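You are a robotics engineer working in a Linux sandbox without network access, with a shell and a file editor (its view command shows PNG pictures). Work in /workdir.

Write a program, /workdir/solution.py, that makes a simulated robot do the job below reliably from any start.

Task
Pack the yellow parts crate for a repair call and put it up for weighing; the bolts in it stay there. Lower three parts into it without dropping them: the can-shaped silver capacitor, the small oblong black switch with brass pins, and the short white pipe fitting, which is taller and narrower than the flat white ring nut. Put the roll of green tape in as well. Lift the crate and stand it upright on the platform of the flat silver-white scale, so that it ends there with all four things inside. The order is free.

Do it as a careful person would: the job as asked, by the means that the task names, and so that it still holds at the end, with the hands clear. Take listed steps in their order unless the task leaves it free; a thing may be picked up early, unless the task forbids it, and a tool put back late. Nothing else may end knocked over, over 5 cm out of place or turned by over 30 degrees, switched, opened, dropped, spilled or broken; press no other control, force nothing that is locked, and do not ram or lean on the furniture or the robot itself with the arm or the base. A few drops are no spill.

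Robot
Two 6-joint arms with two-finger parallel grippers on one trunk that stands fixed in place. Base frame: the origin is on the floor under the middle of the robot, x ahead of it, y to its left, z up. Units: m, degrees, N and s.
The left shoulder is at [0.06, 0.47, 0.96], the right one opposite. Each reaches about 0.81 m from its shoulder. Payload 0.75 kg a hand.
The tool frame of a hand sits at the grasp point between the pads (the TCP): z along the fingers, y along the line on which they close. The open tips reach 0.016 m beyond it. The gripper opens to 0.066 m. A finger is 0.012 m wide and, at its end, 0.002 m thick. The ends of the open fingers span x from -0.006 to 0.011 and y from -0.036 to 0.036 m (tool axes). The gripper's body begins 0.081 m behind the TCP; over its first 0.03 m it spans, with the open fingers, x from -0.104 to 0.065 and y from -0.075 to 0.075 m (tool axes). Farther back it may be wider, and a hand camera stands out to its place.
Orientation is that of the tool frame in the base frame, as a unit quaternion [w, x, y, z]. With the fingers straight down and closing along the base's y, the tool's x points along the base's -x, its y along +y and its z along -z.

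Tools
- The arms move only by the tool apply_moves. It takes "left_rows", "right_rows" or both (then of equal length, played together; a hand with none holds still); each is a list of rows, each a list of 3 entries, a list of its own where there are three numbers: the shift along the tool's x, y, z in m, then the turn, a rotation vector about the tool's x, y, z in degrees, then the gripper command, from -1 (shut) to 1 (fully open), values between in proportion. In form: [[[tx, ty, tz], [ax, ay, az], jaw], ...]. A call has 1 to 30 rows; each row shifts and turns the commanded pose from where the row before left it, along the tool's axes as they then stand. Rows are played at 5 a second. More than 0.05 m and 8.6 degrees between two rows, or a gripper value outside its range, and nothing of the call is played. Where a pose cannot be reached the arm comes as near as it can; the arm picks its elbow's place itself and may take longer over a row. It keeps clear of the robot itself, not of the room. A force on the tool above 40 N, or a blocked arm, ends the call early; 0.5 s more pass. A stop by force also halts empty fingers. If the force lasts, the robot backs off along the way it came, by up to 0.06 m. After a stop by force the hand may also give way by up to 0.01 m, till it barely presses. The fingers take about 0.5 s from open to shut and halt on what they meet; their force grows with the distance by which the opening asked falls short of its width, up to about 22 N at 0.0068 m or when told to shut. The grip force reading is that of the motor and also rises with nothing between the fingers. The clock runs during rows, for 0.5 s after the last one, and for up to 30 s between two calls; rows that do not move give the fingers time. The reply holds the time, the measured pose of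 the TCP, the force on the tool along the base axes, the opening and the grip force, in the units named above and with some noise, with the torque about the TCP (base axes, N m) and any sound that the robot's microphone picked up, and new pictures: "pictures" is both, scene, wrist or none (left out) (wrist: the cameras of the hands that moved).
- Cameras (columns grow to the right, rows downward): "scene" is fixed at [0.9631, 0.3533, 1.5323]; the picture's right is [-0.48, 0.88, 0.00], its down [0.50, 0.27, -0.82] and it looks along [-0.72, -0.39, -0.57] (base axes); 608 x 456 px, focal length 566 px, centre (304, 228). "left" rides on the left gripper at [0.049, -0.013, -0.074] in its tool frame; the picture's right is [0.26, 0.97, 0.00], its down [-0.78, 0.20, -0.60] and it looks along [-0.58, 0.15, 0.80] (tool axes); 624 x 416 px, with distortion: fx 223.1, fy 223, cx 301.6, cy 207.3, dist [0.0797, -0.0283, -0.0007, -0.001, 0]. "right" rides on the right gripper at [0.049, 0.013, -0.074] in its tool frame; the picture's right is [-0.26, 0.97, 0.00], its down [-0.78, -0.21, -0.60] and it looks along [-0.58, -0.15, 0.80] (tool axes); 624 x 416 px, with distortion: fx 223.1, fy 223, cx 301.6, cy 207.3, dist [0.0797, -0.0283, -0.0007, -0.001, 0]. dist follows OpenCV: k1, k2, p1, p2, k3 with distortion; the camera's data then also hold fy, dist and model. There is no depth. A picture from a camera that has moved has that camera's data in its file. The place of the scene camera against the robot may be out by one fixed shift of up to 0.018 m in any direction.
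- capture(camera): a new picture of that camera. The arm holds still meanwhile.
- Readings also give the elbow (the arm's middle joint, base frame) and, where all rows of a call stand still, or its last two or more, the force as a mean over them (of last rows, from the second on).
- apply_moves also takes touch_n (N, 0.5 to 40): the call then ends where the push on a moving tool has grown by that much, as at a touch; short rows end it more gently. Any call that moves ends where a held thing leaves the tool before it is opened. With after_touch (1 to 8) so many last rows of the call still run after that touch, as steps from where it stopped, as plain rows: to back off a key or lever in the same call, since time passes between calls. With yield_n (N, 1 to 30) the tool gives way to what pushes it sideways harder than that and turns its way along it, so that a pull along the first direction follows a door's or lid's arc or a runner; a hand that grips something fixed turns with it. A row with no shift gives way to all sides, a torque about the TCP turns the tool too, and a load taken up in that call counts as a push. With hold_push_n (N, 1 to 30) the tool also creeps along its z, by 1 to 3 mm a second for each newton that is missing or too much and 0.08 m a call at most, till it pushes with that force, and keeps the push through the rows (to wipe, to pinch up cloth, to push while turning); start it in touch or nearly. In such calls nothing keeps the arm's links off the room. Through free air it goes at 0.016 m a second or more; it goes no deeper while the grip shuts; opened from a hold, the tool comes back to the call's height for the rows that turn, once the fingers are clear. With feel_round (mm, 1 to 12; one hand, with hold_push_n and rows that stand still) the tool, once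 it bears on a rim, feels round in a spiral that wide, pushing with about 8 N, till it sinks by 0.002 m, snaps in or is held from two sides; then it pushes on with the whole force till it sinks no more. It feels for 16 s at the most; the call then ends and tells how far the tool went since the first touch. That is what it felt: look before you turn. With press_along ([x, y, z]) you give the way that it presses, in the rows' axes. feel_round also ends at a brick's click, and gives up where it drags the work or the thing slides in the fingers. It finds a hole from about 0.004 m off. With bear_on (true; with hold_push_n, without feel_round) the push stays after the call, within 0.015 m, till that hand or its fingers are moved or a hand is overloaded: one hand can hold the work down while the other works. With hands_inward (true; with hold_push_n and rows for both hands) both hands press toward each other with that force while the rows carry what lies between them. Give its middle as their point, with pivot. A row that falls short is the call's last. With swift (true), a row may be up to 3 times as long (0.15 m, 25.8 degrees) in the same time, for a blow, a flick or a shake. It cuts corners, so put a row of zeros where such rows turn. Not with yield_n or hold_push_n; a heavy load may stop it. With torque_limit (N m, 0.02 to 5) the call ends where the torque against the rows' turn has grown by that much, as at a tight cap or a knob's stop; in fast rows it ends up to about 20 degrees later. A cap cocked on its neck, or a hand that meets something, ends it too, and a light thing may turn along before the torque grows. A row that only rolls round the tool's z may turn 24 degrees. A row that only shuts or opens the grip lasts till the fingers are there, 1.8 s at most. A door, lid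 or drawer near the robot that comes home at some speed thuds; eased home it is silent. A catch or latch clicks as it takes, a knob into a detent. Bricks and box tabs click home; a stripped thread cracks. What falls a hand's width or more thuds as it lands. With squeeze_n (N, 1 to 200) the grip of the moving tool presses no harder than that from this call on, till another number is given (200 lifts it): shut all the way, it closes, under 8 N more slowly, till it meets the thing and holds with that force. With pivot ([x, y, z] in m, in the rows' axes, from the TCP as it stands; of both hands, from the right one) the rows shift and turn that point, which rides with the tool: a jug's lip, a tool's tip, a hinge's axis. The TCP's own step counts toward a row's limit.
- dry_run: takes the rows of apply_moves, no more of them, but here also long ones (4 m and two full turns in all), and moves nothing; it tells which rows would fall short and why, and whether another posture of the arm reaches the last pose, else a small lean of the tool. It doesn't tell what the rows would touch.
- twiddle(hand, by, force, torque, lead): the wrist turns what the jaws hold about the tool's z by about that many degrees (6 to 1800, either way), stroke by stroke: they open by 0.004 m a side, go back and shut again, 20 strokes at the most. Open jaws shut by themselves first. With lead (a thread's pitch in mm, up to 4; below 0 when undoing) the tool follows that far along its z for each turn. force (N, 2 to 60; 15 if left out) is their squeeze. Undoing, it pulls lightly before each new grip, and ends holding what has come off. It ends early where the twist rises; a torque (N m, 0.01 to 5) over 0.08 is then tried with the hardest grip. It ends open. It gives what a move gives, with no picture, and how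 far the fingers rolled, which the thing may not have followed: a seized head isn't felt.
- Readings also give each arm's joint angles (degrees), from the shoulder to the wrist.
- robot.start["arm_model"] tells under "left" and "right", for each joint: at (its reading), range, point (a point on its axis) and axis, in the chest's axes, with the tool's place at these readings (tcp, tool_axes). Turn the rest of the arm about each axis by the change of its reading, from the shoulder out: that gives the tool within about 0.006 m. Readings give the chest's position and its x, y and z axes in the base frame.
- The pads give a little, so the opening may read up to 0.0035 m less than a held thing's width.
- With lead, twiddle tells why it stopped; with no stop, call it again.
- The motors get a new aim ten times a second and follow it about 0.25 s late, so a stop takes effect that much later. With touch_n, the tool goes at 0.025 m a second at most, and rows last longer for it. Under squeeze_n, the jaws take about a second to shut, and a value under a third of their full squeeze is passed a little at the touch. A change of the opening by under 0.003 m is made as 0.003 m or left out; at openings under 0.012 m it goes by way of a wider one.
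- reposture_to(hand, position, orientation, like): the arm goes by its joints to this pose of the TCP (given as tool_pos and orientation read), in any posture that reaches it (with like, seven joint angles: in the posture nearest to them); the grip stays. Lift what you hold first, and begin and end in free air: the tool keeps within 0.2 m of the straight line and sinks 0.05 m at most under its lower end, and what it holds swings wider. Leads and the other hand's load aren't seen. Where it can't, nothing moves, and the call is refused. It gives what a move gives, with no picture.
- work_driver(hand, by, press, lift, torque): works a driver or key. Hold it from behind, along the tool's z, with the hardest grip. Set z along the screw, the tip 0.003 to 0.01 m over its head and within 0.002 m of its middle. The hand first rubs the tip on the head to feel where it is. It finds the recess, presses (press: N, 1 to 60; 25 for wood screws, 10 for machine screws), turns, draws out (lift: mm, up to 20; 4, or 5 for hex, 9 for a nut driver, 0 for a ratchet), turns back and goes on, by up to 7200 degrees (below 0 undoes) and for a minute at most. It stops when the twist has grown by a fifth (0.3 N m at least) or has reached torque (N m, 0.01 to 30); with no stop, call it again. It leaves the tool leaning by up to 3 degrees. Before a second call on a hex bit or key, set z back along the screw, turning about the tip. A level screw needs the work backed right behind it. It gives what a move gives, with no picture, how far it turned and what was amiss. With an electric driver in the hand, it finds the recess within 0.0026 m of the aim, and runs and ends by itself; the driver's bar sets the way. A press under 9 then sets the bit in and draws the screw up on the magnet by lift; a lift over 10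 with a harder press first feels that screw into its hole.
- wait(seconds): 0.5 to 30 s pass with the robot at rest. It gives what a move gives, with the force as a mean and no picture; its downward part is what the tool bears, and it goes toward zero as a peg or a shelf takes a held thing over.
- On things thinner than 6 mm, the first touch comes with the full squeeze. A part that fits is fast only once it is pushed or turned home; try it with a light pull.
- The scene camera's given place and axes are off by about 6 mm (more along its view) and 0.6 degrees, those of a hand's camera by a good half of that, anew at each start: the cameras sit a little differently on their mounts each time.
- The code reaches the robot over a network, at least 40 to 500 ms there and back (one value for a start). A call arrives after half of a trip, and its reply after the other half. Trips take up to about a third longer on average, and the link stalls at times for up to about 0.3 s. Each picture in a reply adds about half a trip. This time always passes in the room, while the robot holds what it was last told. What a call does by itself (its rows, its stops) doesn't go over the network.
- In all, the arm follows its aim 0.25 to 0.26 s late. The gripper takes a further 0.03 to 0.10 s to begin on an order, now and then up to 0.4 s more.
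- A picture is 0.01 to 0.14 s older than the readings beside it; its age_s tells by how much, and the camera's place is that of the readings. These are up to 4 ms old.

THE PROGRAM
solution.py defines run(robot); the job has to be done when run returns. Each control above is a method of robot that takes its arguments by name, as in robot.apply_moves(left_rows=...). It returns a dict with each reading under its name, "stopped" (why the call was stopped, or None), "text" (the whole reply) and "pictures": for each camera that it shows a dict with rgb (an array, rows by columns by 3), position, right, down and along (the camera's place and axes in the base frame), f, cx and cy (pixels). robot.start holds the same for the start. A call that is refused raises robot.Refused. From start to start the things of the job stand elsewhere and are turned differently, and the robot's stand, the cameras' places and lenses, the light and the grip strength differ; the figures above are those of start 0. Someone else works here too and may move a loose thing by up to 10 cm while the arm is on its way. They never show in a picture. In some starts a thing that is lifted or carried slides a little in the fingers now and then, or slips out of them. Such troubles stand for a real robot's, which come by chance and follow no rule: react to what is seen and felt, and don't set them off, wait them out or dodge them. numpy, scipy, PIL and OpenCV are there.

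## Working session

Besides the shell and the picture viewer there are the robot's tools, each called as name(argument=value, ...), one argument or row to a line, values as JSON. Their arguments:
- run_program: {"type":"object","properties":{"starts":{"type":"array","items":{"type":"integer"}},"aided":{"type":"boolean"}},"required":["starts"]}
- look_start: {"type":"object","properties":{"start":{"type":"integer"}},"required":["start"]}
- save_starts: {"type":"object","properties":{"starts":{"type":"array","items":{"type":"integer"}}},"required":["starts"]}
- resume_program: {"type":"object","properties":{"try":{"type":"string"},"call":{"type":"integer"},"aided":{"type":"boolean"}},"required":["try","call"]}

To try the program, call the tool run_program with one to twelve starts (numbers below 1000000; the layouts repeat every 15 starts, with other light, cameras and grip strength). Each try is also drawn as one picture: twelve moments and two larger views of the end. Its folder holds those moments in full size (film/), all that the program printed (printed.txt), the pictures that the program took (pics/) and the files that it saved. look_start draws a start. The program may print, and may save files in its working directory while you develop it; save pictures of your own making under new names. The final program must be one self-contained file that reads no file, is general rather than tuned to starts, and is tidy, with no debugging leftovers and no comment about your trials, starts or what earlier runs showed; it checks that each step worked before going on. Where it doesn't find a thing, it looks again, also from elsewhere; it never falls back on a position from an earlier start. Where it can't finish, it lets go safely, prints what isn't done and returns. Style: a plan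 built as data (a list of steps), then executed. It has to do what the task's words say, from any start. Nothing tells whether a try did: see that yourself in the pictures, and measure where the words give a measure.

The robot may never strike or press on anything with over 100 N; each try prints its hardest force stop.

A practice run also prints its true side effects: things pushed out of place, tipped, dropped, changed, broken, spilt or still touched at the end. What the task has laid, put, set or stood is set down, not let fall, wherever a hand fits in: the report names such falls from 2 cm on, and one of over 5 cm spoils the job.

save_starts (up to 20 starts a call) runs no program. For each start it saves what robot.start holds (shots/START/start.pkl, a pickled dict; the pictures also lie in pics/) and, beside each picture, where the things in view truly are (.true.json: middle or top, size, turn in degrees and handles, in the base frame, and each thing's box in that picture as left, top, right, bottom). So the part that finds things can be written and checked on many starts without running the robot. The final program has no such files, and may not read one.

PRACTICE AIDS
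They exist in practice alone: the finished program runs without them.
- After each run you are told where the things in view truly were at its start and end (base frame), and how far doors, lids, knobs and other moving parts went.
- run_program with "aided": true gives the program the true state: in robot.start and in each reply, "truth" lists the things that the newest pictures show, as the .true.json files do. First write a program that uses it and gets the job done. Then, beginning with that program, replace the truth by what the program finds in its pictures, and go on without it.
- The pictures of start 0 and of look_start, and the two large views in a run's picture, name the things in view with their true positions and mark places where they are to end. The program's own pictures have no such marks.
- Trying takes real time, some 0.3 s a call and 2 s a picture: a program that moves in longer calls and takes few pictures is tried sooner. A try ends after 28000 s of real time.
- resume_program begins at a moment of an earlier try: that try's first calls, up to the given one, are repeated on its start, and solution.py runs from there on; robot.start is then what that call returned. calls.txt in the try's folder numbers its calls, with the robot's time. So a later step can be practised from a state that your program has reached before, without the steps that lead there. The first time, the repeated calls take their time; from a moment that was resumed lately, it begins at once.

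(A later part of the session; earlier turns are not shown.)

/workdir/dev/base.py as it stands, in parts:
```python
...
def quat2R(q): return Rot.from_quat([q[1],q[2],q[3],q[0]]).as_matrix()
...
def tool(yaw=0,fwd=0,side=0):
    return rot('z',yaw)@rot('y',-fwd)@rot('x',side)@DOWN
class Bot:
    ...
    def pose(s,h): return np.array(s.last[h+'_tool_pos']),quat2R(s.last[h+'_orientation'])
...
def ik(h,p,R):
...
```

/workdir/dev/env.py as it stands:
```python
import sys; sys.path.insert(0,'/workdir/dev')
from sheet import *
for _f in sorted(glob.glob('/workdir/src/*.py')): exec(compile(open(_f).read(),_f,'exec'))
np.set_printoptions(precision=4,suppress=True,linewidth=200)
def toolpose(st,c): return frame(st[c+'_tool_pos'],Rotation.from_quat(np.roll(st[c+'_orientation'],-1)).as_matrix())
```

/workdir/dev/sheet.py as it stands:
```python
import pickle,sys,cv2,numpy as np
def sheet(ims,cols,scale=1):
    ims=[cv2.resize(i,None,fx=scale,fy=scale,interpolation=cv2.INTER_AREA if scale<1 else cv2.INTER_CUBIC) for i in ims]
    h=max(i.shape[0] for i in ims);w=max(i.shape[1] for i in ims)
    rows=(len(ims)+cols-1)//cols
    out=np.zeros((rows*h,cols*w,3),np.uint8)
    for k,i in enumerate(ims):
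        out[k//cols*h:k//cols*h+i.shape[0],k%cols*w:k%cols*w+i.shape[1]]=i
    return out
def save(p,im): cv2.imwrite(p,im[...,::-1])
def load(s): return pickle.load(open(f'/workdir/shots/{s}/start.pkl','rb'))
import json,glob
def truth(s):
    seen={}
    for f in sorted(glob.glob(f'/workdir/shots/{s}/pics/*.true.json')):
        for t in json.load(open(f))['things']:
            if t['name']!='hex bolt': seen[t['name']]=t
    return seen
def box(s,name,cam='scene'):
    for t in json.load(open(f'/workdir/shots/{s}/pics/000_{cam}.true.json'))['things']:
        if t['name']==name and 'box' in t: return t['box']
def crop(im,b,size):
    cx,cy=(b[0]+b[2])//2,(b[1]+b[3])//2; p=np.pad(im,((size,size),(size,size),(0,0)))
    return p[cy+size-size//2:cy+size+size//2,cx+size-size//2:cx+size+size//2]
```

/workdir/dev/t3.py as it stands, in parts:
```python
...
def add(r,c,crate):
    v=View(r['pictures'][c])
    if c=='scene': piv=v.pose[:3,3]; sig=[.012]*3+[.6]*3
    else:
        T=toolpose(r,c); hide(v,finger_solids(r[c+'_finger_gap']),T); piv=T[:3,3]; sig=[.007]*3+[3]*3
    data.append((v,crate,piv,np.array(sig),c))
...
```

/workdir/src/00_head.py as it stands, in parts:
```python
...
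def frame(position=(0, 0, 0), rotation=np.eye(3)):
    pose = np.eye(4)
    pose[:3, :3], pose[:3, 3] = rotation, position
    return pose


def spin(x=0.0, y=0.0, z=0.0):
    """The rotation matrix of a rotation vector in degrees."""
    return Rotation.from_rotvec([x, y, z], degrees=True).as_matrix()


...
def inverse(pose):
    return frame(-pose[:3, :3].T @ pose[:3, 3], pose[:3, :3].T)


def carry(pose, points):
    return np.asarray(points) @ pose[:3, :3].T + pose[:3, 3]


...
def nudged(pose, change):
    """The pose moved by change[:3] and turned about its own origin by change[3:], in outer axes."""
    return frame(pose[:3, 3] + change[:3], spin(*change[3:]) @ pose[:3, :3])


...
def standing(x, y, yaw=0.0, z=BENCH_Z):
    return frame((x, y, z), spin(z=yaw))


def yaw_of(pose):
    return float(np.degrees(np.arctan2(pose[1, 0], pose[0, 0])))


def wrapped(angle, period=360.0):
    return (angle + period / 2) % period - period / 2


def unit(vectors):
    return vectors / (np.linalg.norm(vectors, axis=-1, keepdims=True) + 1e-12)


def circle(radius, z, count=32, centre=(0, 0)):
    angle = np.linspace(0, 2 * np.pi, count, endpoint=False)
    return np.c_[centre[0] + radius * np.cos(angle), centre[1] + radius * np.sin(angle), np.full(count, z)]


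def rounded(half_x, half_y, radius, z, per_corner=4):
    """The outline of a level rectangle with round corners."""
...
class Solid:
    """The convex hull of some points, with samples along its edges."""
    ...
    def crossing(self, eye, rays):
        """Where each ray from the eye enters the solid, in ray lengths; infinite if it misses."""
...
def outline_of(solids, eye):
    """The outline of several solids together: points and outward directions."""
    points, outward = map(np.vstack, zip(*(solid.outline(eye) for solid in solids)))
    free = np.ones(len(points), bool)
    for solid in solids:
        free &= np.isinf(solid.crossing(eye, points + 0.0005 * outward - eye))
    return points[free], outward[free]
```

View /workdir/dev/a.png

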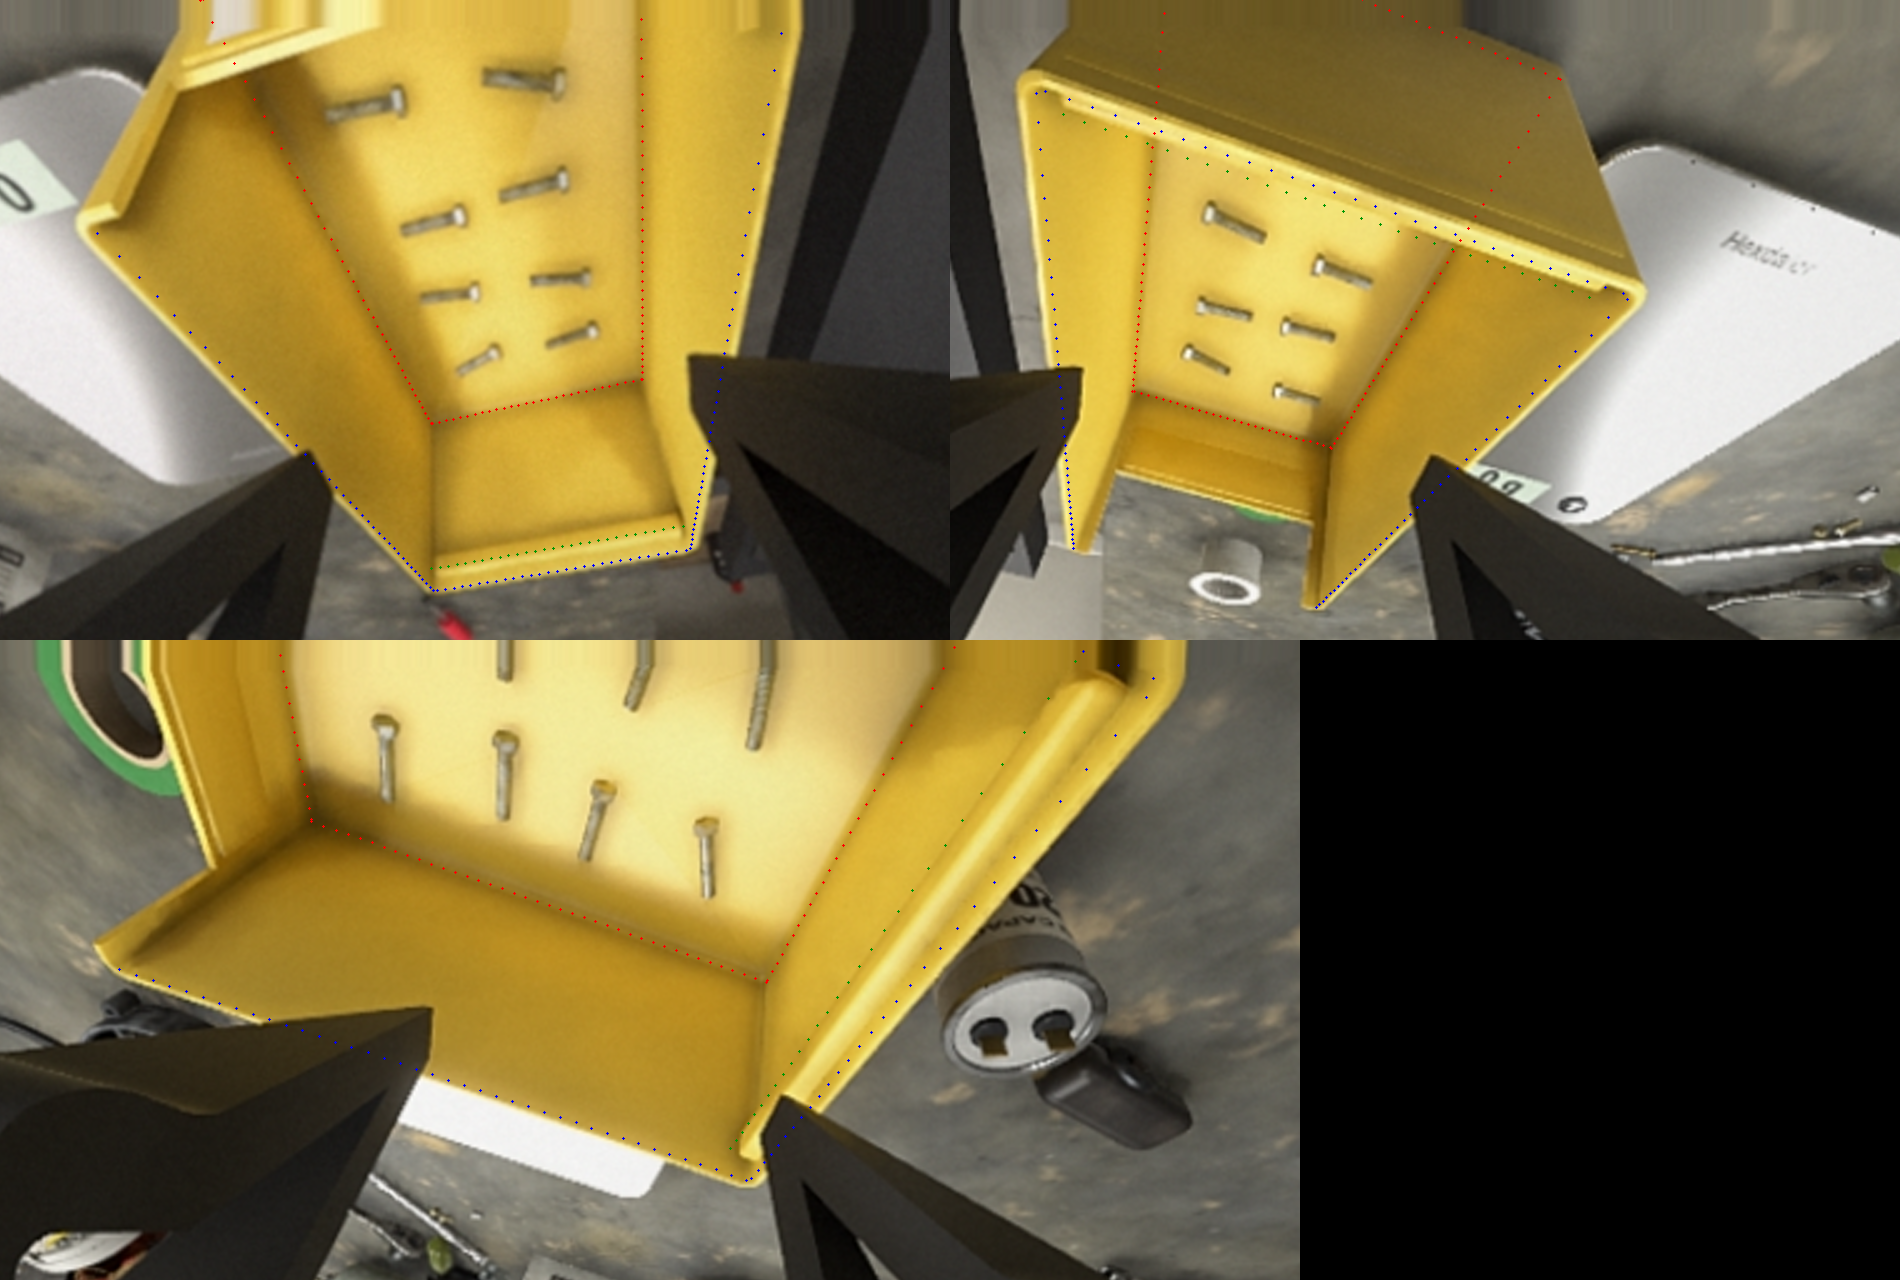

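View /workdir/dev/b.png

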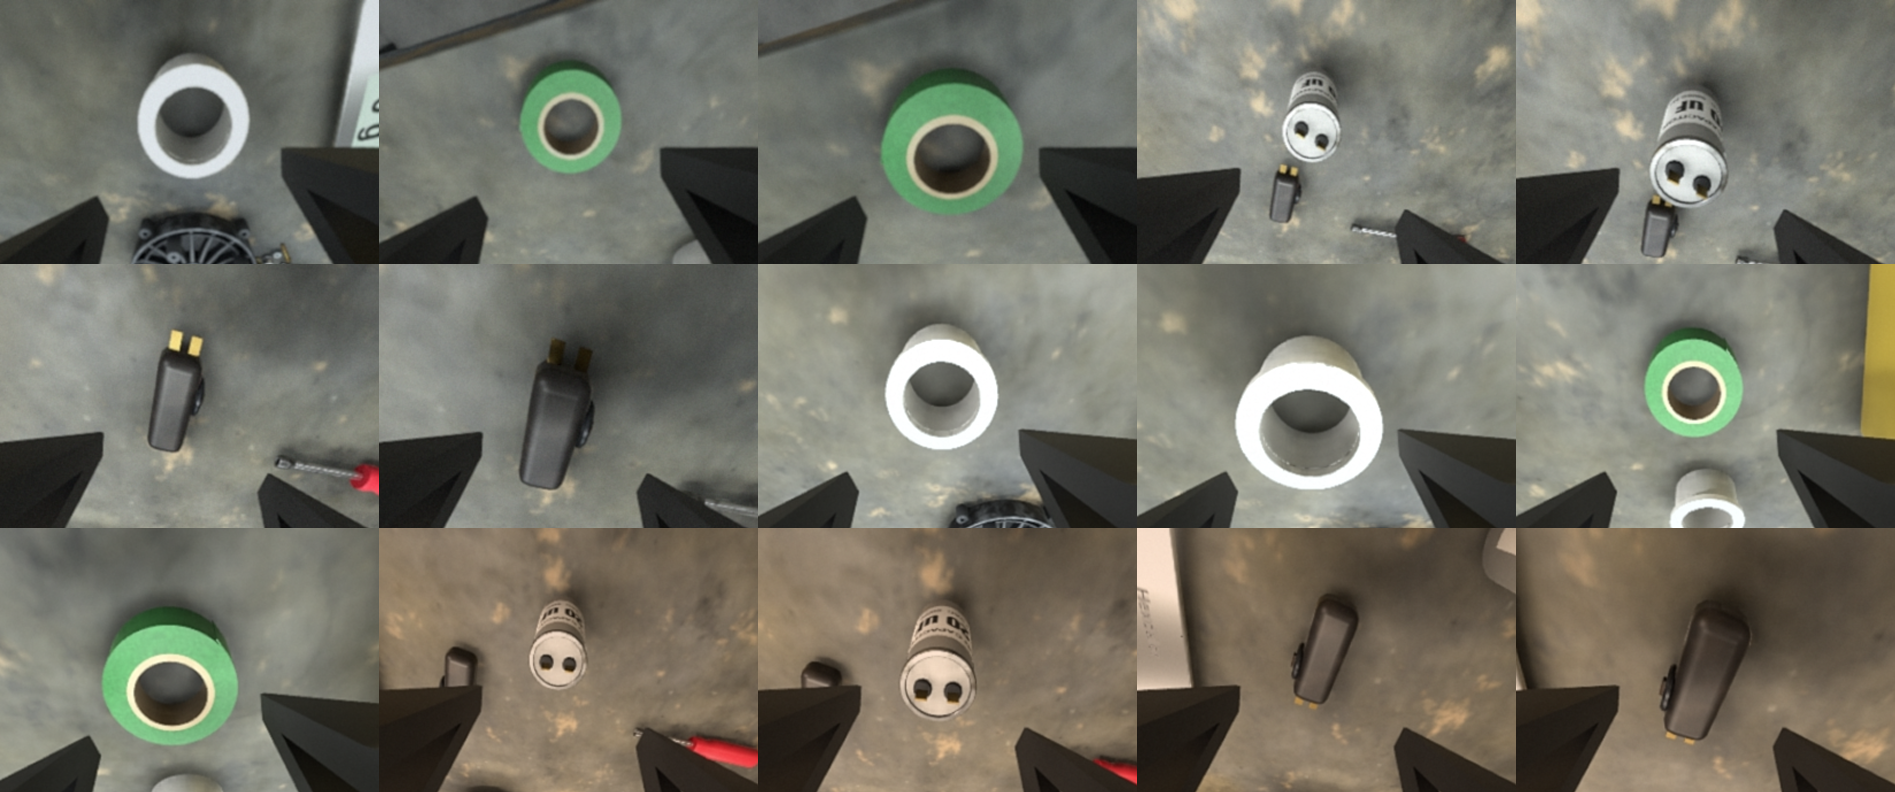

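```bash
cd /workdir; cat > dev/e4.py <<'E'
def run(robot):
    b=Bot(robot); rng=np.random.default_rng(1); log=[]
    for h,sg in (('left',1),('right',-1)):
        p,R=b.pose(h); R=tool()
        def cmd(p1,R1,step=0.04,still=0,**kw):
            nonlocal p,R
            rv=Rot.from_matrix(R.T@R1).as_rotvec(); n=int(max(1,np.ceil(np.linalg.norm(p1-p)/step),np.ceil(np.degrees(np.linalg.norm(rv))/7)))
            rows=[[((R@Rot.from_rotvec(rv*k/n).as_matrix()).T@(p1-p)/n).tolist(),np.degrees(rv/n).tolist(),1] for k in range(n)]+[[[0,0,0],[0,0,0],1]]*still
            rep=robot.apply_moves(**{h+'_rows':rows},**kw); b.last=rep; p,R=np.array(p1),R1
            log.append((h,p,R,n,still,{k:v for k,v in rep.items() if k!='pictures'}))
            return rep
        for k in range(9):
            while True:
                p1=np.array([rng.uniform(.3,.5),sg*rng.uniform(0,.3),rng.uniform(1.06,1.1)]); R1=tool(-sg*rng.uniform(0,60),rng.uniform(5,25))
                if 0.48<ik(h,p1,R1)[0]<0.585: break
            cmd(p1,R1)
            cmd(p,R,still=5)
            d=rng.normal(size=3); d/=np.linalg.norm(d)
            for s in (1,1,-1,-1,-1,-1): cmd(p+d*s*0.005,R)
            cmd(p+[0,0,-0.03],R,step=0.006)
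            cmd(p+[0,0,0.03],R,step=0.03)
        cmd(np.array([0.3,sg*0.42,1.05]),tool()); cmd(np.array([0.36,sg*0.42,0.92]),tool())
        for tn in (3,6):
            rep=cmd(p+[0,0,-0.06],R,step=0.005,touch_n=tn); print([l for l in rep['text'].split('\n') if h in l and ('pos' in l or 'force' in l) or ': ' not in l or 'stop' in l],rep['stopped'])
            rep=cmd(p,R); print(rep[h+'_tool_pos'],rep[h+'_contact_force'])
            rep=cmd(p+[0,0,0.04],R); print(rep[h+'_tool_pos'],rep[h+'_contact_force'])
        cmd(p+[0,0,0.2],R)
    pickle.dump(log,open('log.pkl','wb'))
E
cat dev/base.py dev/e4.py > solution.py
```

```text
(no output)
```

run_program(
  starts=[0],
  aided=true,
)

```text
start 0: the program ran to its end; ended at 242 s after 198 calls; force stops 0; side effects: none; picture: runs/007_start0/film.png
truly, at the start (base frame, m): run capacitor middle [0.375, 0.168, 0.909], turned -57.0 degrees; parts bin middle [0.37, 0.0, 0.922], turned 0.0 degrees; pressure switch middle [0.427, 0.279, 0.873], turned -99.0 degrees; union tailpiece middle [0.411, -0.318, 0.881], turned 115.0 degrees; insulating tape middle [0.413, -0.18, 0.869], turned -8.0 degrees; kitchen scale pan top [0.55, 0.018, 0.878], turned 0.0 degrees; hex bolt middle [0.34, 0.063, 0.869], turned 13.0 degrees; hex bolt middle [0.343, -0.066, 0.869], turned -18.0 degrees; hex bolt middle [0.341, 0.023, 0.869], turned -10.0 degrees; hex bolt middle [0.395, 0.065, 0.869], turned 24.0 degrees; hex bolt middle [0.346, -0.026, 0.869], turned 2.0 degrees; hex bolt middle [0.401, -0.072, 0.869], turned -4.0 degrees; hex bolt middle [0.392, -0.023, 0.869], turned 2.0 degrees; kitchen scale middle [0.55, 0.0, 0.869], turned 0.0 degrees
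truly, at the end (base frame, m): run capacitor middle [0.375, 0.168, 0.909], turned -57.0 degrees; parts bin middle [0.37, 0.0, 0.922], turned 0.0 degrees; pressure switch middle [0.427, 0.279, 0.873], turned -99.0 degrees; union tailpiece middle [0.411, -0.318, 0.881], turned 115.0 degrees; insulating tape middle [0.413, -0.18, 0.869], turned -8.0 degrees; kitchen scale pan top [0.55, 0.018, 0.878], turned 0.0 degrees; long nut driver middle [0.548, 0.487, 0.871], turned -90.0 degrees; hex bolt middle [0.401, -0.072, 0.869], turned -4.0 degrees
truly, parts that move: kitchen scale tare button slides from 0 (shut) to 2 (open) mm: -0 at the start, -0 to -0 on the way, -0 at the end; puller screw turns from -14400 (shut) to 480 (open) degrees: -0 at the start, -0 to -0 on the way, -0 at the end
['left_tool_pos: [0.359, 0.4204, 0.8762]', 'left_contact_force: [-3.8, 1.4, -2.4]', 'left_gripper_force: 0.1', "stopped in row 12 (left hand): the force on the tool changed by as much as was asked; the commanded pose now lies on the row's line, as far along as the tool got"] stopped in row 12 (left hand): the force on the tool changed by as much as was asked; the commanded pose now lies on the row's line, as far along as the tool got
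[0.3589, 0.4204, 0.8762] [4.0, -1.0, 0.8]
[0.3563, 0.4209, 0.9073] [2.1, -1.0, -8.0]
['left_tool_pos: [0.3583, 0.4203, 0.9065]', 'left_contact_force: [-1.2, -0.1, -3.0]', 'left_gripper_force: 0.1', "stopped in row 3 (left hand): the force on the tool changed by as much as was asked; the commanded pose now lies on the row's line, as far along as the tool got"] stopped in row 3 (left hand): the force on the tool changed by as much as was asked; the commanded pose now lies on the row's line, as far along as the tool got
[0.3584, 0.42, 0.9065] [6.1, -1.5, -0.3]
[0.3565, 0.4209, 0.9391] [2.0, 0.0, -8.3]
['right_tool_pos: [0.3603, -0.4205, 0.8764]', 'right_contact_force: [-0.2, 1.6, -2.5]', 'right_gripper_force: 0.0', "stopped in row 12 (right hand): the force on the tool changed by as much as was asked; the commanded pose now lies on the row's line, as far along as the tool got"] stopped in row 12 (right hand): the force on the tool changed by as much as was asked; the commanded pose now lies on the row's line, as far along as the tool got
[0.3578, -0.4208, 0.8764] [-6.4, -1.8, -0.4]
[0.3554, -0.421, 0.907] [1.9, -0.3, -9.8]
['right_tool_pos: [0.3593, -0.4204, 0.9073]', 'right_contact_force: [4.3, 0.6, -0.4]', 'right_gripper_force: 0.0', "stopped in row 4 (right hand): the force on the tool changed by as much as was asked; the commanded pose now lies on the row's line, as far along as the tool got"] stopped in row 4 (right hand): the force on the tool changed by as much as was asked; the commanded pose now lies on the row's line, as far along as the tool got
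[0.3592, -0.4204, 0.9073] [1.8, -0.9, -1.2]
[0.3575, -0.4203, 0.9377] [2.3, -0.8, -9.5]
```

```bash
cd /workdir/dev; cat > t5.py <<'E'
from base import *
np.set_printoptions(precision=2,suppress=True,linewidth=200)
L=pickle.load(open('../runs/007_start0/log.pkl','rb'))
for hh in ('left','right'):
    rows=[l for l in L if l[0]==hh][:90]
    QC=[];Q=[];E=[]
    for h,p,R,n,still,rep in rows:
        pm,Rm=np.array(rep[h+'_tool_pos']),quat2R(rep[h+'_orientation'])
        qc=ik(h,p,R)[1]; q=ik(h,pm,Rm)[1]; QC.append(qc);Q.append(q);E.append((pm-p)*1000)
    QC,Q,E=map(np.array,(QC,Q,E))
    dQ=np.diff(Q,axis=0,prepend=Q[:1]); dC=np.diff(QC,axis=0,prepend=QC[:1])
    if hh=='left':
        for k in range(10,40): print(k,'dcmd',dC[k,:5],'dq',dQ[k,:5],'lag',(QC-Q)[k],'E',E[k].round(0))
    for j in range(6):
        up=dQ[:,j]>0.25; dn=dQ[:,j]<-0.25; lag=(QC-Q)[:,j]
        print(hh,j,'up',lag[up].mean().round(2),lag[up].std().round(2),'down',lag[dn].mean().round(2),lag[dn].std().round(2))
    print(E.mean(0),E.std(0),np.abs(E).max(0))
E
python3 t5.py
```

```text
10 dcmd [-23.1  14.  -19.3   9.5  -0.2] dq [-23.2  12.9 -18.3   9.5  -0.4] lag [-0.3  1.4 -1.7  0.3  0.3 -0.5] E [-2.  6.  2.]
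11 dcmd [0. 0. 0. 0. 0.] dq [-0.1  0.2 -0.4  0.1  0. ] lag [-0.2  1.2 -1.3  0.2  0.3 -0.4] E [-2.  5.  2.]
12 dcmd [-0.2  0.9 -0.8  0.  -0.1] dq [-0.1  1.2 -1.1  0.   0.2] lag [-0.3  0.9 -1.   0.2  0.  -0.5] E [-1.  5.  2.]
13 dcmd [-0.1  0.9 -0.8  0.   0. ] dq [-0.1  0.9 -0.9  0.   0. ] lag [-0.3  0.9 -0.9  0.2  0.  -0.5] E [-1.  5.  2.]
14 dcmd [ 0.1 -0.9  0.8  0.   0. ] dq [-0.1  0.   0.2  0.1  0.1] lag [-0.1  0.  -0.3  0.1 -0.1 -0.1] E [-0.  1. -2.]
15 dcmd [ 0.2 -0.9  0.8  0.   0.1] dq [ 0.   0.1  0.2 -0.1  0.2] lag [ 0.1 -1.   0.3  0.2 -0.2 -0.2] E [ 1. -2. -6.]
16 dcmd [ 0.1 -0.8  0.7  0.   0.1] dq [ 0.  -0.3  1.   0.1  0. ] lag [ 0.2 -1.5  0.   0.1 -0.1  0.1] E [  0.  -3. -13.]
17 dcmd [ 0.1 -0.9  0.7 -0.1  0.1] dq [ 0.1 -0.9  0.8  0.   0. ] lag [ 0.2 -1.5 -0.1  0.   0.   0. ] E [  1.  -3. -12.]
18 dcmd [ 0.  -0.9  7.1  0.1 -6.1] dq [ 0.1 -0.8  6.7  0.  -5.4] lag [ 0.1 -1.6  0.3  0.1 -0.7 -0.5] E [  0.  -2. -12.]
19 dcmd [ 0.   0.9 -7.1 -0.1  6.1] dq [ 0.   0.  -6.3 -0.1  5.7] lag [ 0.1 -0.7 -0.5  0.1 -0.3  0. ] E [-1.  0. -8.]
20 dcmd [ 11.2   7.2  -5.1 -12.6  -5.9] dq [ 11.3   5.8  -5.1 -12.4  -5.6] lag [ 0.   0.7 -0.5 -0.1 -0.6  0.3] E [-3.  3.  2.]
21 dcmd [0. 0. 0. 0. 0.] dq [ 0.   0.2 -0.4 -0.2  0.1] lag [ 0.   0.5 -0.1  0.1 -0.7  0.1] E [-3.  2.  2.]
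22 dcmd [ 0.2  1.1 -1.8  0.   0.6] dq [ 0.3  1.  -1.2 -0.1  0.4] lag [-0.1  0.6 -0.7  0.2 -0.5 -0.1] E [-3.  3.  2.]
23 dcmd [ 0.2  1.2 -1.7 -0.1  0.6] dq [ 0.1  1.3 -2.1 -0.1  0.7] lag [ 0.   0.5 -0.3  0.2 -0.6  0. ] E [-3.  3.  2.]
24 dcmd [-0.2 -1.2  1.7  0.1 -0.6] dq [ 0.   0.   1.1  0.2 -0.3] lag [-0.2 -0.7  0.3  0.1 -0.9 -0.2] E [ 0.  2. -4.]
25 dcmd [-0.2 -1.1  1.8  0.  -0.6] dq [-0.1  0.   1.7 -0.1 -0.7] lag [-0.3 -1.8  0.4  0.2 -0.8 -0.3] E [  2.   0. -15.]
26 dcmd [-0.2 -1.2  1.6  0.1 -0.5] dq [-0.2 -0.9  1.5  0.  -0.4] lag [-0.3 -2.1  0.5  0.3 -0.9 -0.3] E [  3.  -0. -16.]
27 dcmd [-0.2 -1.1  1.6  0.  -0.4] dq [-0.1 -1.2  1.4  0.  -0.2] lag [-0.4 -2.   0.7  0.3 -1.1 -0.2] E [  3.   0. -14.]
28 dcmd [ 0.  -0.6  6.6  0.  -6.1] dq [-0.2 -0.7  6.9  0.  -6.2] lag [-0.2 -1.9  0.4  0.3 -1.   0. ] E [  1.   1. -15.]
29 dcmd [ 0.   0.6 -6.6  0.   6.1] dq [ 0.1 -0.2 -6.1  0.   5.6] lag [-0.3 -1.1 -0.1  0.3 -0.5 -0.2] E [  1.   1. -11.]
30 dcmd [  9.9   9.6 -19.    1.8  16.5] dq [  9.5   7.4 -17.5   1.8  15.5] lag [ 0.1  1.1 -1.6  0.3  0.5 -0.2] E [-4.  1.  1.]
31 dcmd [0. 0. 0. 0. 0.] dq [ 0.   0.2 -0.6  0.   0.3] lag [ 0.1  0.9 -1.   0.3  0.2 -0.1] E [-3.  1.  2.]
32 dcmd [ 0.5  0.  -0.4 -0.1  0.4] dq [ 0.5  0.4 -0.9  0.2  0.7] lag [ 0.1  0.5 -0.5  0.  -0.1  0.1] E [-2.  1.  2.]
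33 dcmd [ 0.6  0.1 -0.4  0.   0.3] dq [ 0.7  0.2 -0.6 -0.1  0.4] lag [ 0.   0.4 -0.3  0.1 -0.2  0.1] E [-2.  1.  2.]
34 dcmd [-0.6 -0.1  0.4  0.  -0.3] dq [-0.2  0.  -0.1  0.  -0.2] lag [-0.4  0.3  0.2  0.1 -0.3 -0.2] E [1. 3. 3.]
35 dcmd [-0.5  0.   0.4  0.1 -0.4] dq [-0.5  0.1  0.5 -0.1 -0.2] lag [-0.4  0.2  0.1  0.3 -0.5 -0.3] E [0. 3. 2.]
36 dcmd [-0.6 -0.1  0.4  0.1 -0.3] dq [-0.7 -0.1  0.9  0.2 -0.6] lag [-0.3  0.2 -0.4  0.2 -0.2 -0.3] E [ 0.  3. -0.]
37 dcmd [-0.6  0.   0.3  0.1 -0.3] dq [-0.5  0.1  0.8  0.  -0.7] lag [-0.4  0.1 -0.9  0.3  0.2 -0.3] E [ 0.  3. -4.]
38 dcmd [ 0.  -2.1  9.5  0.  -7.3] dq [-0.1 -0.4  9.   0.1 -6.9] lag [-0.3 -1.6 -0.4  0.2 -0.2 -0.1] E [  1.   1. -17.]
39 dcmd [ 0.   2.1 -9.5  0.   7.3] dq [ 0.  -0.4 -8.   0.   6.5] lag [-0.3  0.9 -1.9  0.2  0.6 -0.3] E [-2.  4. -2.]
left 0 up -0.01 0.17 down -0.36 0.13
left 1 up 0.79 0.28 down -1.36 0.69
left 2 up 0.03 0.37 down -0.73 0.44
left 3 up 0.29 0.06 down 0.0 0.12
left 4 up -0.09 0.28 down -0.47 0.3
left 5 up 0.04 0.17 down -0.32 0.18
[-0.52  1.42 -4.52] [1.64 2.1  6.62] [ 4.21  6.21 16.97]
right 0 up 0.4 0.14 down -0.03 0.19
right 1 up 0.45 0.28 down -1.86 0.15
right 2 up 0.69 0.34 down -0.16 0.47
right 3 up -0.02 0.12 down -0.22 0.25
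right 4 up -0.39 0.28 down -0.84 0.22
right 5 up 0.37 0.18 down 0.03 0.17
[ 0.45 -0.87 -3.24] [1.98 2.15 6.62] [ 5.74  5.24 15.26]
```

```bash
cd /workdir; cat > src/05_shapes.py <<'E'


# ---------------------------------------------------------------------------------------------
# What the things look like
# ---------------------------------------------------------------------------------------------

YELLOW, GREEN, LIGHT, DARK = range(4)


def tones_of(rgb):
    """How yellow, green, light and dark each pixel is; a difference of 1 is a clear contrast."""
    red, green, blue = np.moveaxis(np.maximum(rgb, 0), -1, 0)
    return np.dstack([(np.minimum(red, 1.15 * green) - blue) / 50,
                      (green - np.maximum(red, blue)) / 30,
                      np.log(np.minimum(np.minimum(red, green), blue) + 40) / 0.3,
                      np.log(np.maximum(np.maximum(red, green), blue) + 10) / -0.3]).astype(np.float32)


@dataclass
class Outline:
    """The outline of solids.  The tone falls toward the outside (sign 1) or may go either way (0)."""
    solids: list
    tone: int
    sign: int = 1

    def seen_from(self, eye):
        return outline_of(self.solids, eye)


@dataclass
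class Rim:
    """A circular edge on a top face.  The tone falls (sign 1) or rises (-1) outward, or either (0)."""
    radius: float
    z: float
    tone: int
    sign: int = 1
    centre: tuple = (0, 0)

    def seen_from(self, eye):
        points = circle(self.radius, self.z, int(2100 * self.radius), self.centre)
        radial = points - [*self.centre, self.z]
        outward = unit(np.cross(np.cross([0, 0, 1], radial), points - eye))
        return points, outward * np.sign(np.sum(outward * radial, 1))[:, None]


@dataclass
class Mark:
    """Most of the high points show more of the tone, by the step, than the lowest share of the low ones."""
    tone: int
    high: np.ndarray
    low: np.ndarray
    step: float
    share: float = 0.5


@dataclass
class Grip:
    """Where the fingertips go in the thing's frame, the width they meet there and the opening to come with."""
    tips: tuple
    width: float
    opening: float


@dataclass(eq=False)
class Shape:
    """A thing in one way of lying.  Its frame has the origin on the support under its middle, z up."""
    size: tuple
    edges: list
    marks: list
    grips: list = field(default_factory=list)
    yaw_range: float = 360
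    stands: bool = False

    def seen_from(self, eye):
        """Samples of the edges: points, outward directions, tones and signs."""
        parts = [(*edge.seen_from(eye), edge) for edge in self.edges]
        return (np.vstack([points for points, _, _ in parts]), np.vstack([outward for _, outward, _ in parts]),
                np.concatenate([[edge.tone] * len(points) for points, _, edge in parts]).astype(int),
                np.concatenate([[edge.sign] * len(points) for points, _, edge in parts]))


def patch(half_x, half_y, z, centre=(0, 0), count=5):
    xs, ys = np.meshgrid(np.linspace(-half_x, half_x, count), np.linspace(-half_y, half_y, count))
    return np.c_[centre[0] + xs.ravel(), centre[1] + ys.ravel(), np.full(xs.size, z)]


def disc(radius, x, z):
    """A circle round an axis that runs along x at height z."""
    return circle(radius, x, 24)[:, [2, 0, 1]] + [0, 0, z]


def crate_shape():
    top, foot = rounded(0.0757, 0.119, 0.006, 0.125), rounded(0.0737, 0.1165, 0.006, 0.0)
    solids = [Solid(foot, foot + (top - foot) * 0.068 / 0.125), Solid(top[top[:, 1] > 0], foot[foot[:, 1] > 0])]
    for side in (1, -1):
        solids.append(Solid(top[top[:, 0] * side > 0], foot[foot[:, 0] * side > 0],
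                            [(side * 0.0637, -0.119, 0.125), (side * 0.0617, -0.1165, 0.0)]))
    return Shape((0.0757, 0.119, 0.125), [Outline(solids, YELLOW)], [])


def scale_shape():
    plate = Solid(rounded(0.085, 0.11, 0.018, 0.018, 6), rounded(0.085, 0.11, 0.018, 0.0165, 6))
    return Shape((0.085, 0.11, 0.018), [Outline([plate], LIGHT, 0)], [], yaw_range=180)


def tape_shapes():
    roll = Solid(circle(0.031, 0), circle(0.031, 0.019))
    top = circle(0.025, 0.019, 16)
    flat = Shape((0.031, 0.031, 0.019), [Outline([roll], GREEN), Rim(0.0185, 0.019, GREEN, -1)],
                 [Mark(GREEN, top, circle(0.04, 0.019, 16), 0.7), Mark(GREEN, top, circle(0.014, 0.019, 8), 0.7)],
                 [Grip((0, side * 0.0235, 0.007), 0.015, 0.036) for side in (1, -1)], yaw_range=0)
    wheel = Solid(disc(0.031, -0.0095, 0.031), disc(0.031, 0.0095, 0.031))
    on_edge = Shape((0.0095, 0.031, 0.062), [Outline([wheel], GREEN)],
                    [Mark(GREEN, patch(0.005, 0.012, 0.06), patch(0.05, 0.05, 0.03, count=2), 0.7)],
                    [], yaw_range=180)
    return [flat, on_edge]


def fitting_shapes():
    shapes = []
    for outer, bore in ((0.034, 0.0235), (0.030, 0.0243)):
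        top = circle((outer + bore) / 2, 0.042, 16)
        shapes.append(Shape((0.034, 0.034, 0.042), [Rim(outer, 0.042, LIGHT), Rim(bore, 0.042, LIGHT, -1)],
                            [Mark(LIGHT, top, circle(0.043, 0.042, 16), 1.0)],
                            [Grip((0, side * (outer + bore) / 2, 0.028), outer - bore, 0.04) for side in (1, -1)],
                            yaw_range=0))
    return shapes


def capacitor_shapes():
    can = Solid(circle(0.019, 0), circle(0.0195, 0.087))
    lid = circle(0.0145, 0.087, 16)
    upright = Shape((0.0195, 0.0195, 0.099), [Outline([can], LIGHT, 0), Rim(0.0185, 0.087, LIGHT)],
                    [Mark(LIGHT, lid, patch(0.008, 0.008, 0.09, count=7), 1.0, 0.12),
                     Mark(LIGHT, lid, circle(0.028, 0.087, 16), 0.3, 0.4)],
                    [Grip((0, 0, 0.066), 0.038, 0.066)], yaw_range=0, stands=True)
    return [upright]


def switch_shapes():
    shapes = []
    for side in (1, -1):
        body = Solid(*(rounded(0.0325 - inset, 0.013 - inset, 0.006 - inset, z)
                       for inset, z in ((0.004, 0), (0, 0.005), (0, 0.021), (0.004, 0.026))))
        port = Solid(*(circle(radius, side * y, 12)[:, [0, 2, 1]] + [0.008, 0, 0.013]
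                       for radius, y in ((0.011, 0.012), (0.011, 0.017), (0.006, 0.021))))
        pins = [Solid(patch(0.005, 0.003, z, (0.039, y), 2), patch(0.005, 0.003, z + 0.001, (0.039, y), 2))
                for y, z in ((0.0055, 0.0125), (-0.0055, 0.0125))]
        shapes.append(Shape((0.042, 0.019, 0.026), [Outline([body, port], DARK), Outline(pins, YELLOW)],
                            [Mark(DARK, patch(0.026, 0.009, 0.016), rounded(0.05, 0.032, 0.02, 0.013), 0.5)],
                            [Grip((-0.012, 0, 0.009), 0.026, 0.06)]))
    return shapes


CRATE, SCALE = crate_shape(), scale_shape()
SHAPES = {"tape": tape_shapes(), "fitting": fitting_shapes(),
          "capacitor": capacitor_shapes(), "switch": switch_shapes()}
E
cat > src/10_view.py <<'E'


# ---------------------------------------------------------------------------------------------
# Finding shapes in pictures
# ---------------------------------------------------------------------------------------------

def sample(image, pixels):
    """The image's values at an array of pixels of two dimensions; 0 outside it."""
    pixels = np.clip(pixels, -1e4, 1e4).astype(np.float32)
    return cv2.remap(image, pixels[..., 0], pixels[..., 1], cv2.INTER_LINEAR)


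def camera_pose(picture):
    axes = np.c_[picture["right"], picture["down"], picture["along"]]
    return frame(picture["position"], Rotation.from_matrix(axes).as_matrix())


@dataclass
class Match:
    """A shape fitted to a picture."""
    shape: Shape
    pose: np.ndarray
    correction: np.ndarray   # the change to the camera's pose that goes with it
    support: float           # the share of the visible edge samples that lie on an edge in the picture
    visible: float           # the share of the edge samples that are in sight
    marked: bool             # whether the shape's marks show

    def good(self, support=0.6, visible=0.5):
        return self.marked and self.support >= support and self.visible >= visible


class View:
    """One picture without its lens distortion.

    The camera's pose may be off by about `doubt` (three shifts, three turns about the pivot).
    """

    def __init__(self, picture, pose, pivot, doubt):
        self.pose, self.pivot, self.doubt = pose, np.array(pivot), np.array(doubt, float)
        self.f, self.centre = picture["f"], np.array([picture["cx"], picture["cy"]]) - 0.5
        self.rgb = picture["rgb"].astype(np.float32)
        self.clear = np.ones(self.rgb.shape[:2], np.float32)
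        self.blinds = []
        if "dist" in picture:
            wanted = np.array([[self.f, 0, self.centre[0]], [0, self.f, self.centre[1]], [0, 0, 1]])
            lens = wanted.copy()
            lens[1, 1] = picture["fy"]
            maps = cv2.initUndistortRectifyMap(lens, np.array(picture["dist"]), None, wanted,
                                               self.clear.shape[::-1], cv2.CV_32FC1)
            self.rgb = cv2.remap(self.rgb, *maps, cv2.INTER_CUBIC, borderMode=cv2.BORDER_REPLICATE)
            self.clear = cv2.remap(self.clear, *maps, cv2.INTER_NEAREST)
        self.tones = tones_of(cv2.GaussianBlur(self.rgb, (0, 0), 0.6))

    def pixels(self, points, pose=np.eye(4)):
        """Where points, given in the frame of the pose, lie in the picture."""
        seen = carry(inverse(self.pose) @ pose, points)
        return self.centre + self.f * seen[..., :2] / np.maximum(seen[..., 2:], 1e-4)

    def rays(self, pixels):
        flat = (np.asarray(pixels, float) - self.centre) / self.f
        return np.concatenate([flat, np.ones_like(flat[..., :1])], -1) @ self.pose[:3, :3].T

    def on_level(self, pixels, z):
        """The points at height z that these pixels show."""
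        rays = self.rays(pixels)
        return self.pose[:3, 3] + rays * ((z - self.pose[2, 3]) / np.minimum(rays[..., 2:], -1e-3))

    def eye_in(self, pose):
        return carry(inverse(pose), self.pose[:3, 3])

    def cover(self, solids, pose, margin):
        """Leave out the pixels that show these solids, and a margin round them."""
        height, width = self.clear.shape
        coarse = np.dstack(np.meshgrid(np.arange(1, width, 3), np.arange(1, height, 3)))
        rays = self.rays(coarse).reshape(-1, 3) @ pose[:3, :3]
        hit = np.any([np.isfinite(solid.crossing(self.eye_in(pose), rays)) for solid in solids], 0)
        hit = cv2.resize(hit.reshape(coarse.shape[:2]).astype(np.uint8), (width, height),
                         interpolation=cv2.INTER_NEAREST)
        self.clear[cv2.dilate(hit, np.ones((2 * margin + 1,) * 2, np.uint8)) > 0] = 0

    def in_sight(self, points, pose):
        """Which points lie in the clear part of the picture and not behind one of the blinds."""
        seen = sample(self.clear, self.pixels(points, pose)[None])[0] > 0.99
        for solid, place in self.blinds:
            eye = self.eye_in(place)
            seen &= solid.crossing(eye, carry(inverse(place) @ pose, points) - eye) > 1
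        return seen

    def normals(self, points, outward, pose):
        """The edges' outward normals in the picture."""
        pixels = self.pixels(points, pose)
        along = unit(self.pixels(points + 1e-4 * unit(np.cross(outward, points - self.eye_in(pose))), pose) - pixels)
        normals = along[:, ::-1] * [1, -1]
        return normals * np.sign(np.sum(normals * (self.pixels(points + 1e-4 * outward, pose) - pixels), 1))[:, None]

    def marks_show(self, shape, pose):
        for mark in shape.marks:
            high, low = (sample(self.tones, self.pixels(points, pose)[None])[0, self.in_sight(points, pose), mark.tone]
                         for points in (mark.high, mark.low))
            if not len(high) or not len(low) or np.median(high) - np.quantile(low, mark.share) < mark.step:
                return False
        return True

    def measure(self, shape, pose, reach):
        """Look for the shape's edges within so many pixels of where the pose puts them.

        Gives the edge points that were found, their pixels and normals, how many were in sight and
        how many there are.
        """
        points, outward, tones, signs = shape.seen_from(self.eye_in(pose))
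        pixels, normals = self.pixels(points, pose), self.normals(points, outward, pose)
        offsets = np.arange(-reach - 2.0, reach + 3.0)
        lines = pixels[:, None] + normals[:, None] * offsets[:, None]
        across = (normals[:, ::-1] * [1, -1])[:, None]
        rows = np.arange(len(points))
        values = sum(sample(self.tones, lines + k * across) for k in (-1, 0, 1))[rows, :, tones] / 3
        clear = sample(self.clear, lines) > 0.99
        drop = (values[:, :-2] - values[:, 2:]) * (clear[:, :-2] & clear[:, 2:])
        drop = np.where(signs[:, None] == 0, np.abs(drop), drop * signs[:, None])
        best = 1 + np.argmax(drop[:, 1:-1] * (1 - 0.4 * (offsets[2:-2] / reach) ** 2), 1)
        before, peak, after = (drop[rows, best + k] for k in (-1, 0, 1))
        offset = offsets[best + 1] + np.clip((before - after) / 2 / np.minimum(before - 2 * peak + after, -1e-4), -1, 1)
        visible = self.in_sight(points, pose) & clear[:, reach + 1:reach + 4].all(1)
        found = visible & (peak > 0.2)
        return (points[found], (pixels + normals * offset[:, None])[found], normals[found],
                int(visible.sum()), len(points))

    def fit(self, shape, pose, looseness, reaches=(6, 4, 3, 3)):
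        """Move the shape (by about `looseness`) and the camera (by about its doubt) till the edges agree."""
        spread, state, pivot = np.r_[self.doubt, looseness], np.zeros(12), frame(self.pivot)

        def apparent():
            change = state * spread
            return pivot @ inverse(nudged(pivot, change[:6])) @ nudged(pose, change[6:])

        for reach in reaches:
            points, targets, normals, visible, total = self.measure(shape, apparent(), reach)
            noise = max(0.7, reach / 5)
            for _ in range(3 if len(points) > 5 else 0):
                now = apparent()
                pixels, world = self.pixels(points, now), carry(now, points)
                misses = np.sum((pixels - targets) * normals, 1)
                slope = np.c_[self.f * normals, -np.sum((pixels - self.centre) * normals, 1)] @ self.pose[:3, :3].T
                slope /= ((world - self.pose[:3, 3]) @ self.pose[:3, 2])[:, None]
                jacobian = spread * np.c_[-slope, -np.radians(np.cross(world - self.pivot, slope)),
                                          slope, np.radians(np.cross(world - now[:3, 3], slope))]
                weights = min(1, 40 / len(points)) / (noise ** 2 + misses ** 2)
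                state -= np.linalg.solve(jacobian.T @ (jacobian * weights[:, None]) + np.eye(12),
                                         jacobian.T @ (weights * misses) + state)
        now, change = apparent(), state * spread
        misses = np.sum((self.pixels(points, now) - targets) * normals, 1)
        tolerance = max(1.2, 0.001 * self.f / np.linalg.norm(self.eye_in(now)))
        return Match(shape, nudged(pose, change[6:]), change[:6], np.sum(np.abs(misses) < tolerance) / max(visible, 1),
                     visible / total, self.marks_show(shape, now))

    def search(self, shape, area, z, count=6):
        """Matches of the shape, standing at height z anywhere in the area (x from, to, y from, to), best first."""
        extent = max(shape.size[:2])
        step = 0.006 if extent > 0.06 else 0.003
        yaws = np.arange(0, max(shape.yaw_range, 1), 6 if extent > 0.06 else 15)
        slopes = {}
        guesses = []
        for x in np.arange(area[0], area[1], 0.12):
            for y in np.arange(area[2], area[3], 0.12):
                spots = np.dstack(np.meshgrid(np.arange(x, min(x + 0.12, area[1]), step),
                                              np.arange(y, min(y + 0.12, area[3]), step), [z])).reshape(-1, 3)
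                if extent < 0.06:
                    spots = spots[self.in_sight(spots + [0, 0, shape.size[2]], np.eye(4))]
                if len(spots):
                    middle = spots.mean(0)
                    blur = max(1, round(0.6 * step * self.f / np.linalg.norm(middle - self.pose[:3, 3])))
                    if blur not in slopes:
                        slopes[blur] = self.slopes(blur)
                    for yaw in yaws:
                        scores = self.agreement(shape, frame(middle, spin(z=yaw)), spots - middle, slopes[blur])
                        guesses.append((scores.max(), *spots[scores.argmax()], yaw))
        chosen = []
        for _, x, y, _, yaw in sorted(guesses, reverse=True):
            if len(chosen) < count and all(np.hypot(x - u, y - v) > extent / 2 or abs(wrapped(yaw - w)) > 100
                                           for u, v, w in chosen):
                chosen.append((x, y, yaw))
        matches = [self.fit(shape, standing(x, y, yaw, z), (0.02, 0.02, 0.002, 1, 1, 15)) for x, y, yaw in chosen]
        return sorted(matches, key=lambda match: (not match.marked, -match.support * match.visible ** 0.5))

    def slopes(self, blur):
        """The direction in which each tone falls, shortened where it hardly does; indexed tone, row, column."""
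        smooth = cv2.GaussianBlur(self.tones, (0, 0), blur)
        falls = -np.stack(np.gradient(smooth, axis=(1, 0)), -1) * blur
        falls *= (self.clear[..., None] / (np.linalg.norm(falls, axis=-1) + 0.08))[..., None]
        return np.pad(np.moveaxis(falls, 2, 0), ((0, 0), (1, 1), (1, 1), (0, 0)))

    def agreement(self, shape, pose, shifts, slopes):
        """How well the shape's edges run along the picture's, for each shift of the pose."""
        points, outward, tones, signs = shape.seen_from(self.eye_in(pose))
        points, outward, tones, signs = (part[::max(1, len(signs) // 48)] for part in (points, outward, tones, signs))
        pixels = self.pixels(carry(pose, points) + shifts[:, None]) + 1.5
        pixels = np.clip(pixels, 0, np.array(slopes.shape[2:0:-1]) - 1).astype(int)
        along = np.einsum("spi,pi->sp", slopes[tones, pixels[..., 1], pixels[..., 0]], self.normals(points, outward, pose))
        return np.mean(np.where(signs == 0, along ** 2, signs * along * np.abs(along)), 1)
E
cat > dev/tools.py <<'E'
from env import *
import time
TRUE={'tape':'insulating tape','fitting':'union tailpiece','capacitor':'run capacitor','switch':'pressure switch','crate':'parts bin','scale':'kitchen scale'}
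def finger_solids(gap):
    return [Solid([(x,sg*(gap/2+y),z) for hx,ys,z in [(.006,(0.001,.003),.016),(.029,(.007,.028),-.05),(.022,(.008,.028),-.081)] for x in (-hx,hx) for y in ys]) for sg in (1,-1)]
def mkview(r,c,doubt=None,err=np.zeros(6)):
    p=r['pictures'][c]; C=camera_pose(p)
    if c=='scene': return View(p,C,C[:3,3],doubt or [.0]*3+[.0]*3)
    T=toolpose(r,c); T2=nudged(T,err); v=View(p,T2@inverse(T)@C,T2[:3,3],doubt or [.003]*3+[1]*3); v.cover(finger_solids(r[c+'_finger_gap']),T2,5); return v
def cpose(t): return standing(*t['centre'][:2],t['yaw'])
def apparent(v,m): return frame(v.pivot)@inverse(nudged(frame(v.pivot),m.correction))@m.pose
def overlay(v,m,sc=3,size=None,text=''):
    P=apparent(v,m); im=cv2.resize((v.rgb*(0.7+0.3*v.clear[...,None])).clip(0,255).astype(np.uint8),None,fx=sc,fy=sc,interpolation=cv2.INTER_CUBIC)
    pts=m.shape.seen_from(v.eye_in(P))[0]; U=(v.pixels(pts,P)+.5)*sc-.5
    for u in U: cv2.circle(im,tuple(u.clip(-1e4,1e4).round().astype(int)),1,(255,0,0),-1 if sc>2 else 0)
    if size:
        c=((U.min(0)+U.max(0))/2).clip(0,im.shape[1::-1]).astype(int); im=crop(im,[*c,*c],size).copy()
    cv2.putText(im,f'{text} {m.support:.2f} {m.visible:.2f} {int(m.marked)}',(2,14),0,0.5,(0,255,255),1)
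    return im
E
cat > dev/t6.py <<'E'
from tools import *
ims=[]
for run in ('006_start7','006_start9'):
    for t,r in pickle.load(open(f'../runs/{run}/log.pkl','rb')):
        for c in r['pictures']:
            if t=='crate': continue
            n=[k for k,x in TRUE.items() if x==t][0]; tr=[x for x in r['truth'] if x['name']==t][0]
            v=mkview(r,c); x,y=tr['centre'][:2]; t0=time.time()
            m=v.search(SHAPES[n][0],(x-.06,x+.06,y-.06,y+.06),BENCH_Z)[0]
            m=v.fit(m.shape,m.pose,(.02,.02,.004,1,1,10))
            print(n,((m.pose[:3,3]-[x,y,.86])*1000).round(1),round(wrapped(yaw_of(m.pose)-tr['yaw'])),(m.correction*[1e3,1e3,1e3,1,1,1]).round(1),round(m.support,2),m.marked,round(time.time()-t0,2))
            ims.append(overlay(v,m,2.8,380))
save('a.png',sheet(ims,5))
E
cd dev; python3 t6.py
```

```text
Traceback (most recent call last):
  File "/workdir/dev/t6.py", line 9, in <module>
    m=v.search(SHAPES[n][0],(x-.06,x+.06,y-.06,y+.06),BENCH_Z)[0]
      ~~~~~~~~^^^^^^^^^^^^^^^^^^^^^^^^^^^^^^^^^^^^^^^^^^^^^^^^
  File "/workdir/src/10_view.py", line 168, in search
    spots = spots[self.in_sight(spots + [0, 0, shape.size[2]], np.eye(4))]
                  ~~~~~~~~~~~~~^^^^^^^^^^^^^^^^^^^^^^^^^^^^^^^^^^^^^^^^^^
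  File "/workdir/src/10_view.py", line 83, in in_sight
    seen = sample(self.clear, self.pixels(points, pose)[None])[0] > 0.99
           ~~~~~~^^^^^^^^^^^^^^^^^^^^^^^^^^^^^^^^^^^^^^^^^^^^^
  File "/workdir/src/10_view.py", line 10, in sample
    return cv2.remap(image, pixels[..., 0], pixels[..., 1], cv2.INTER_LINEAR)
           ~~~~~~~~~^^^^^^^^^^^^^^^^^^^^^^^^^^^^^^^^^^^^^^^^^^^^^^^^^^^^^^^^^
cv2.error: OpenCV(4.12.0) /io/opencv/modules/imgproc/src/imgwarp.cpp:1703: error: (-215:Assertion failed) !_map1.empty() in function 'remap'
```

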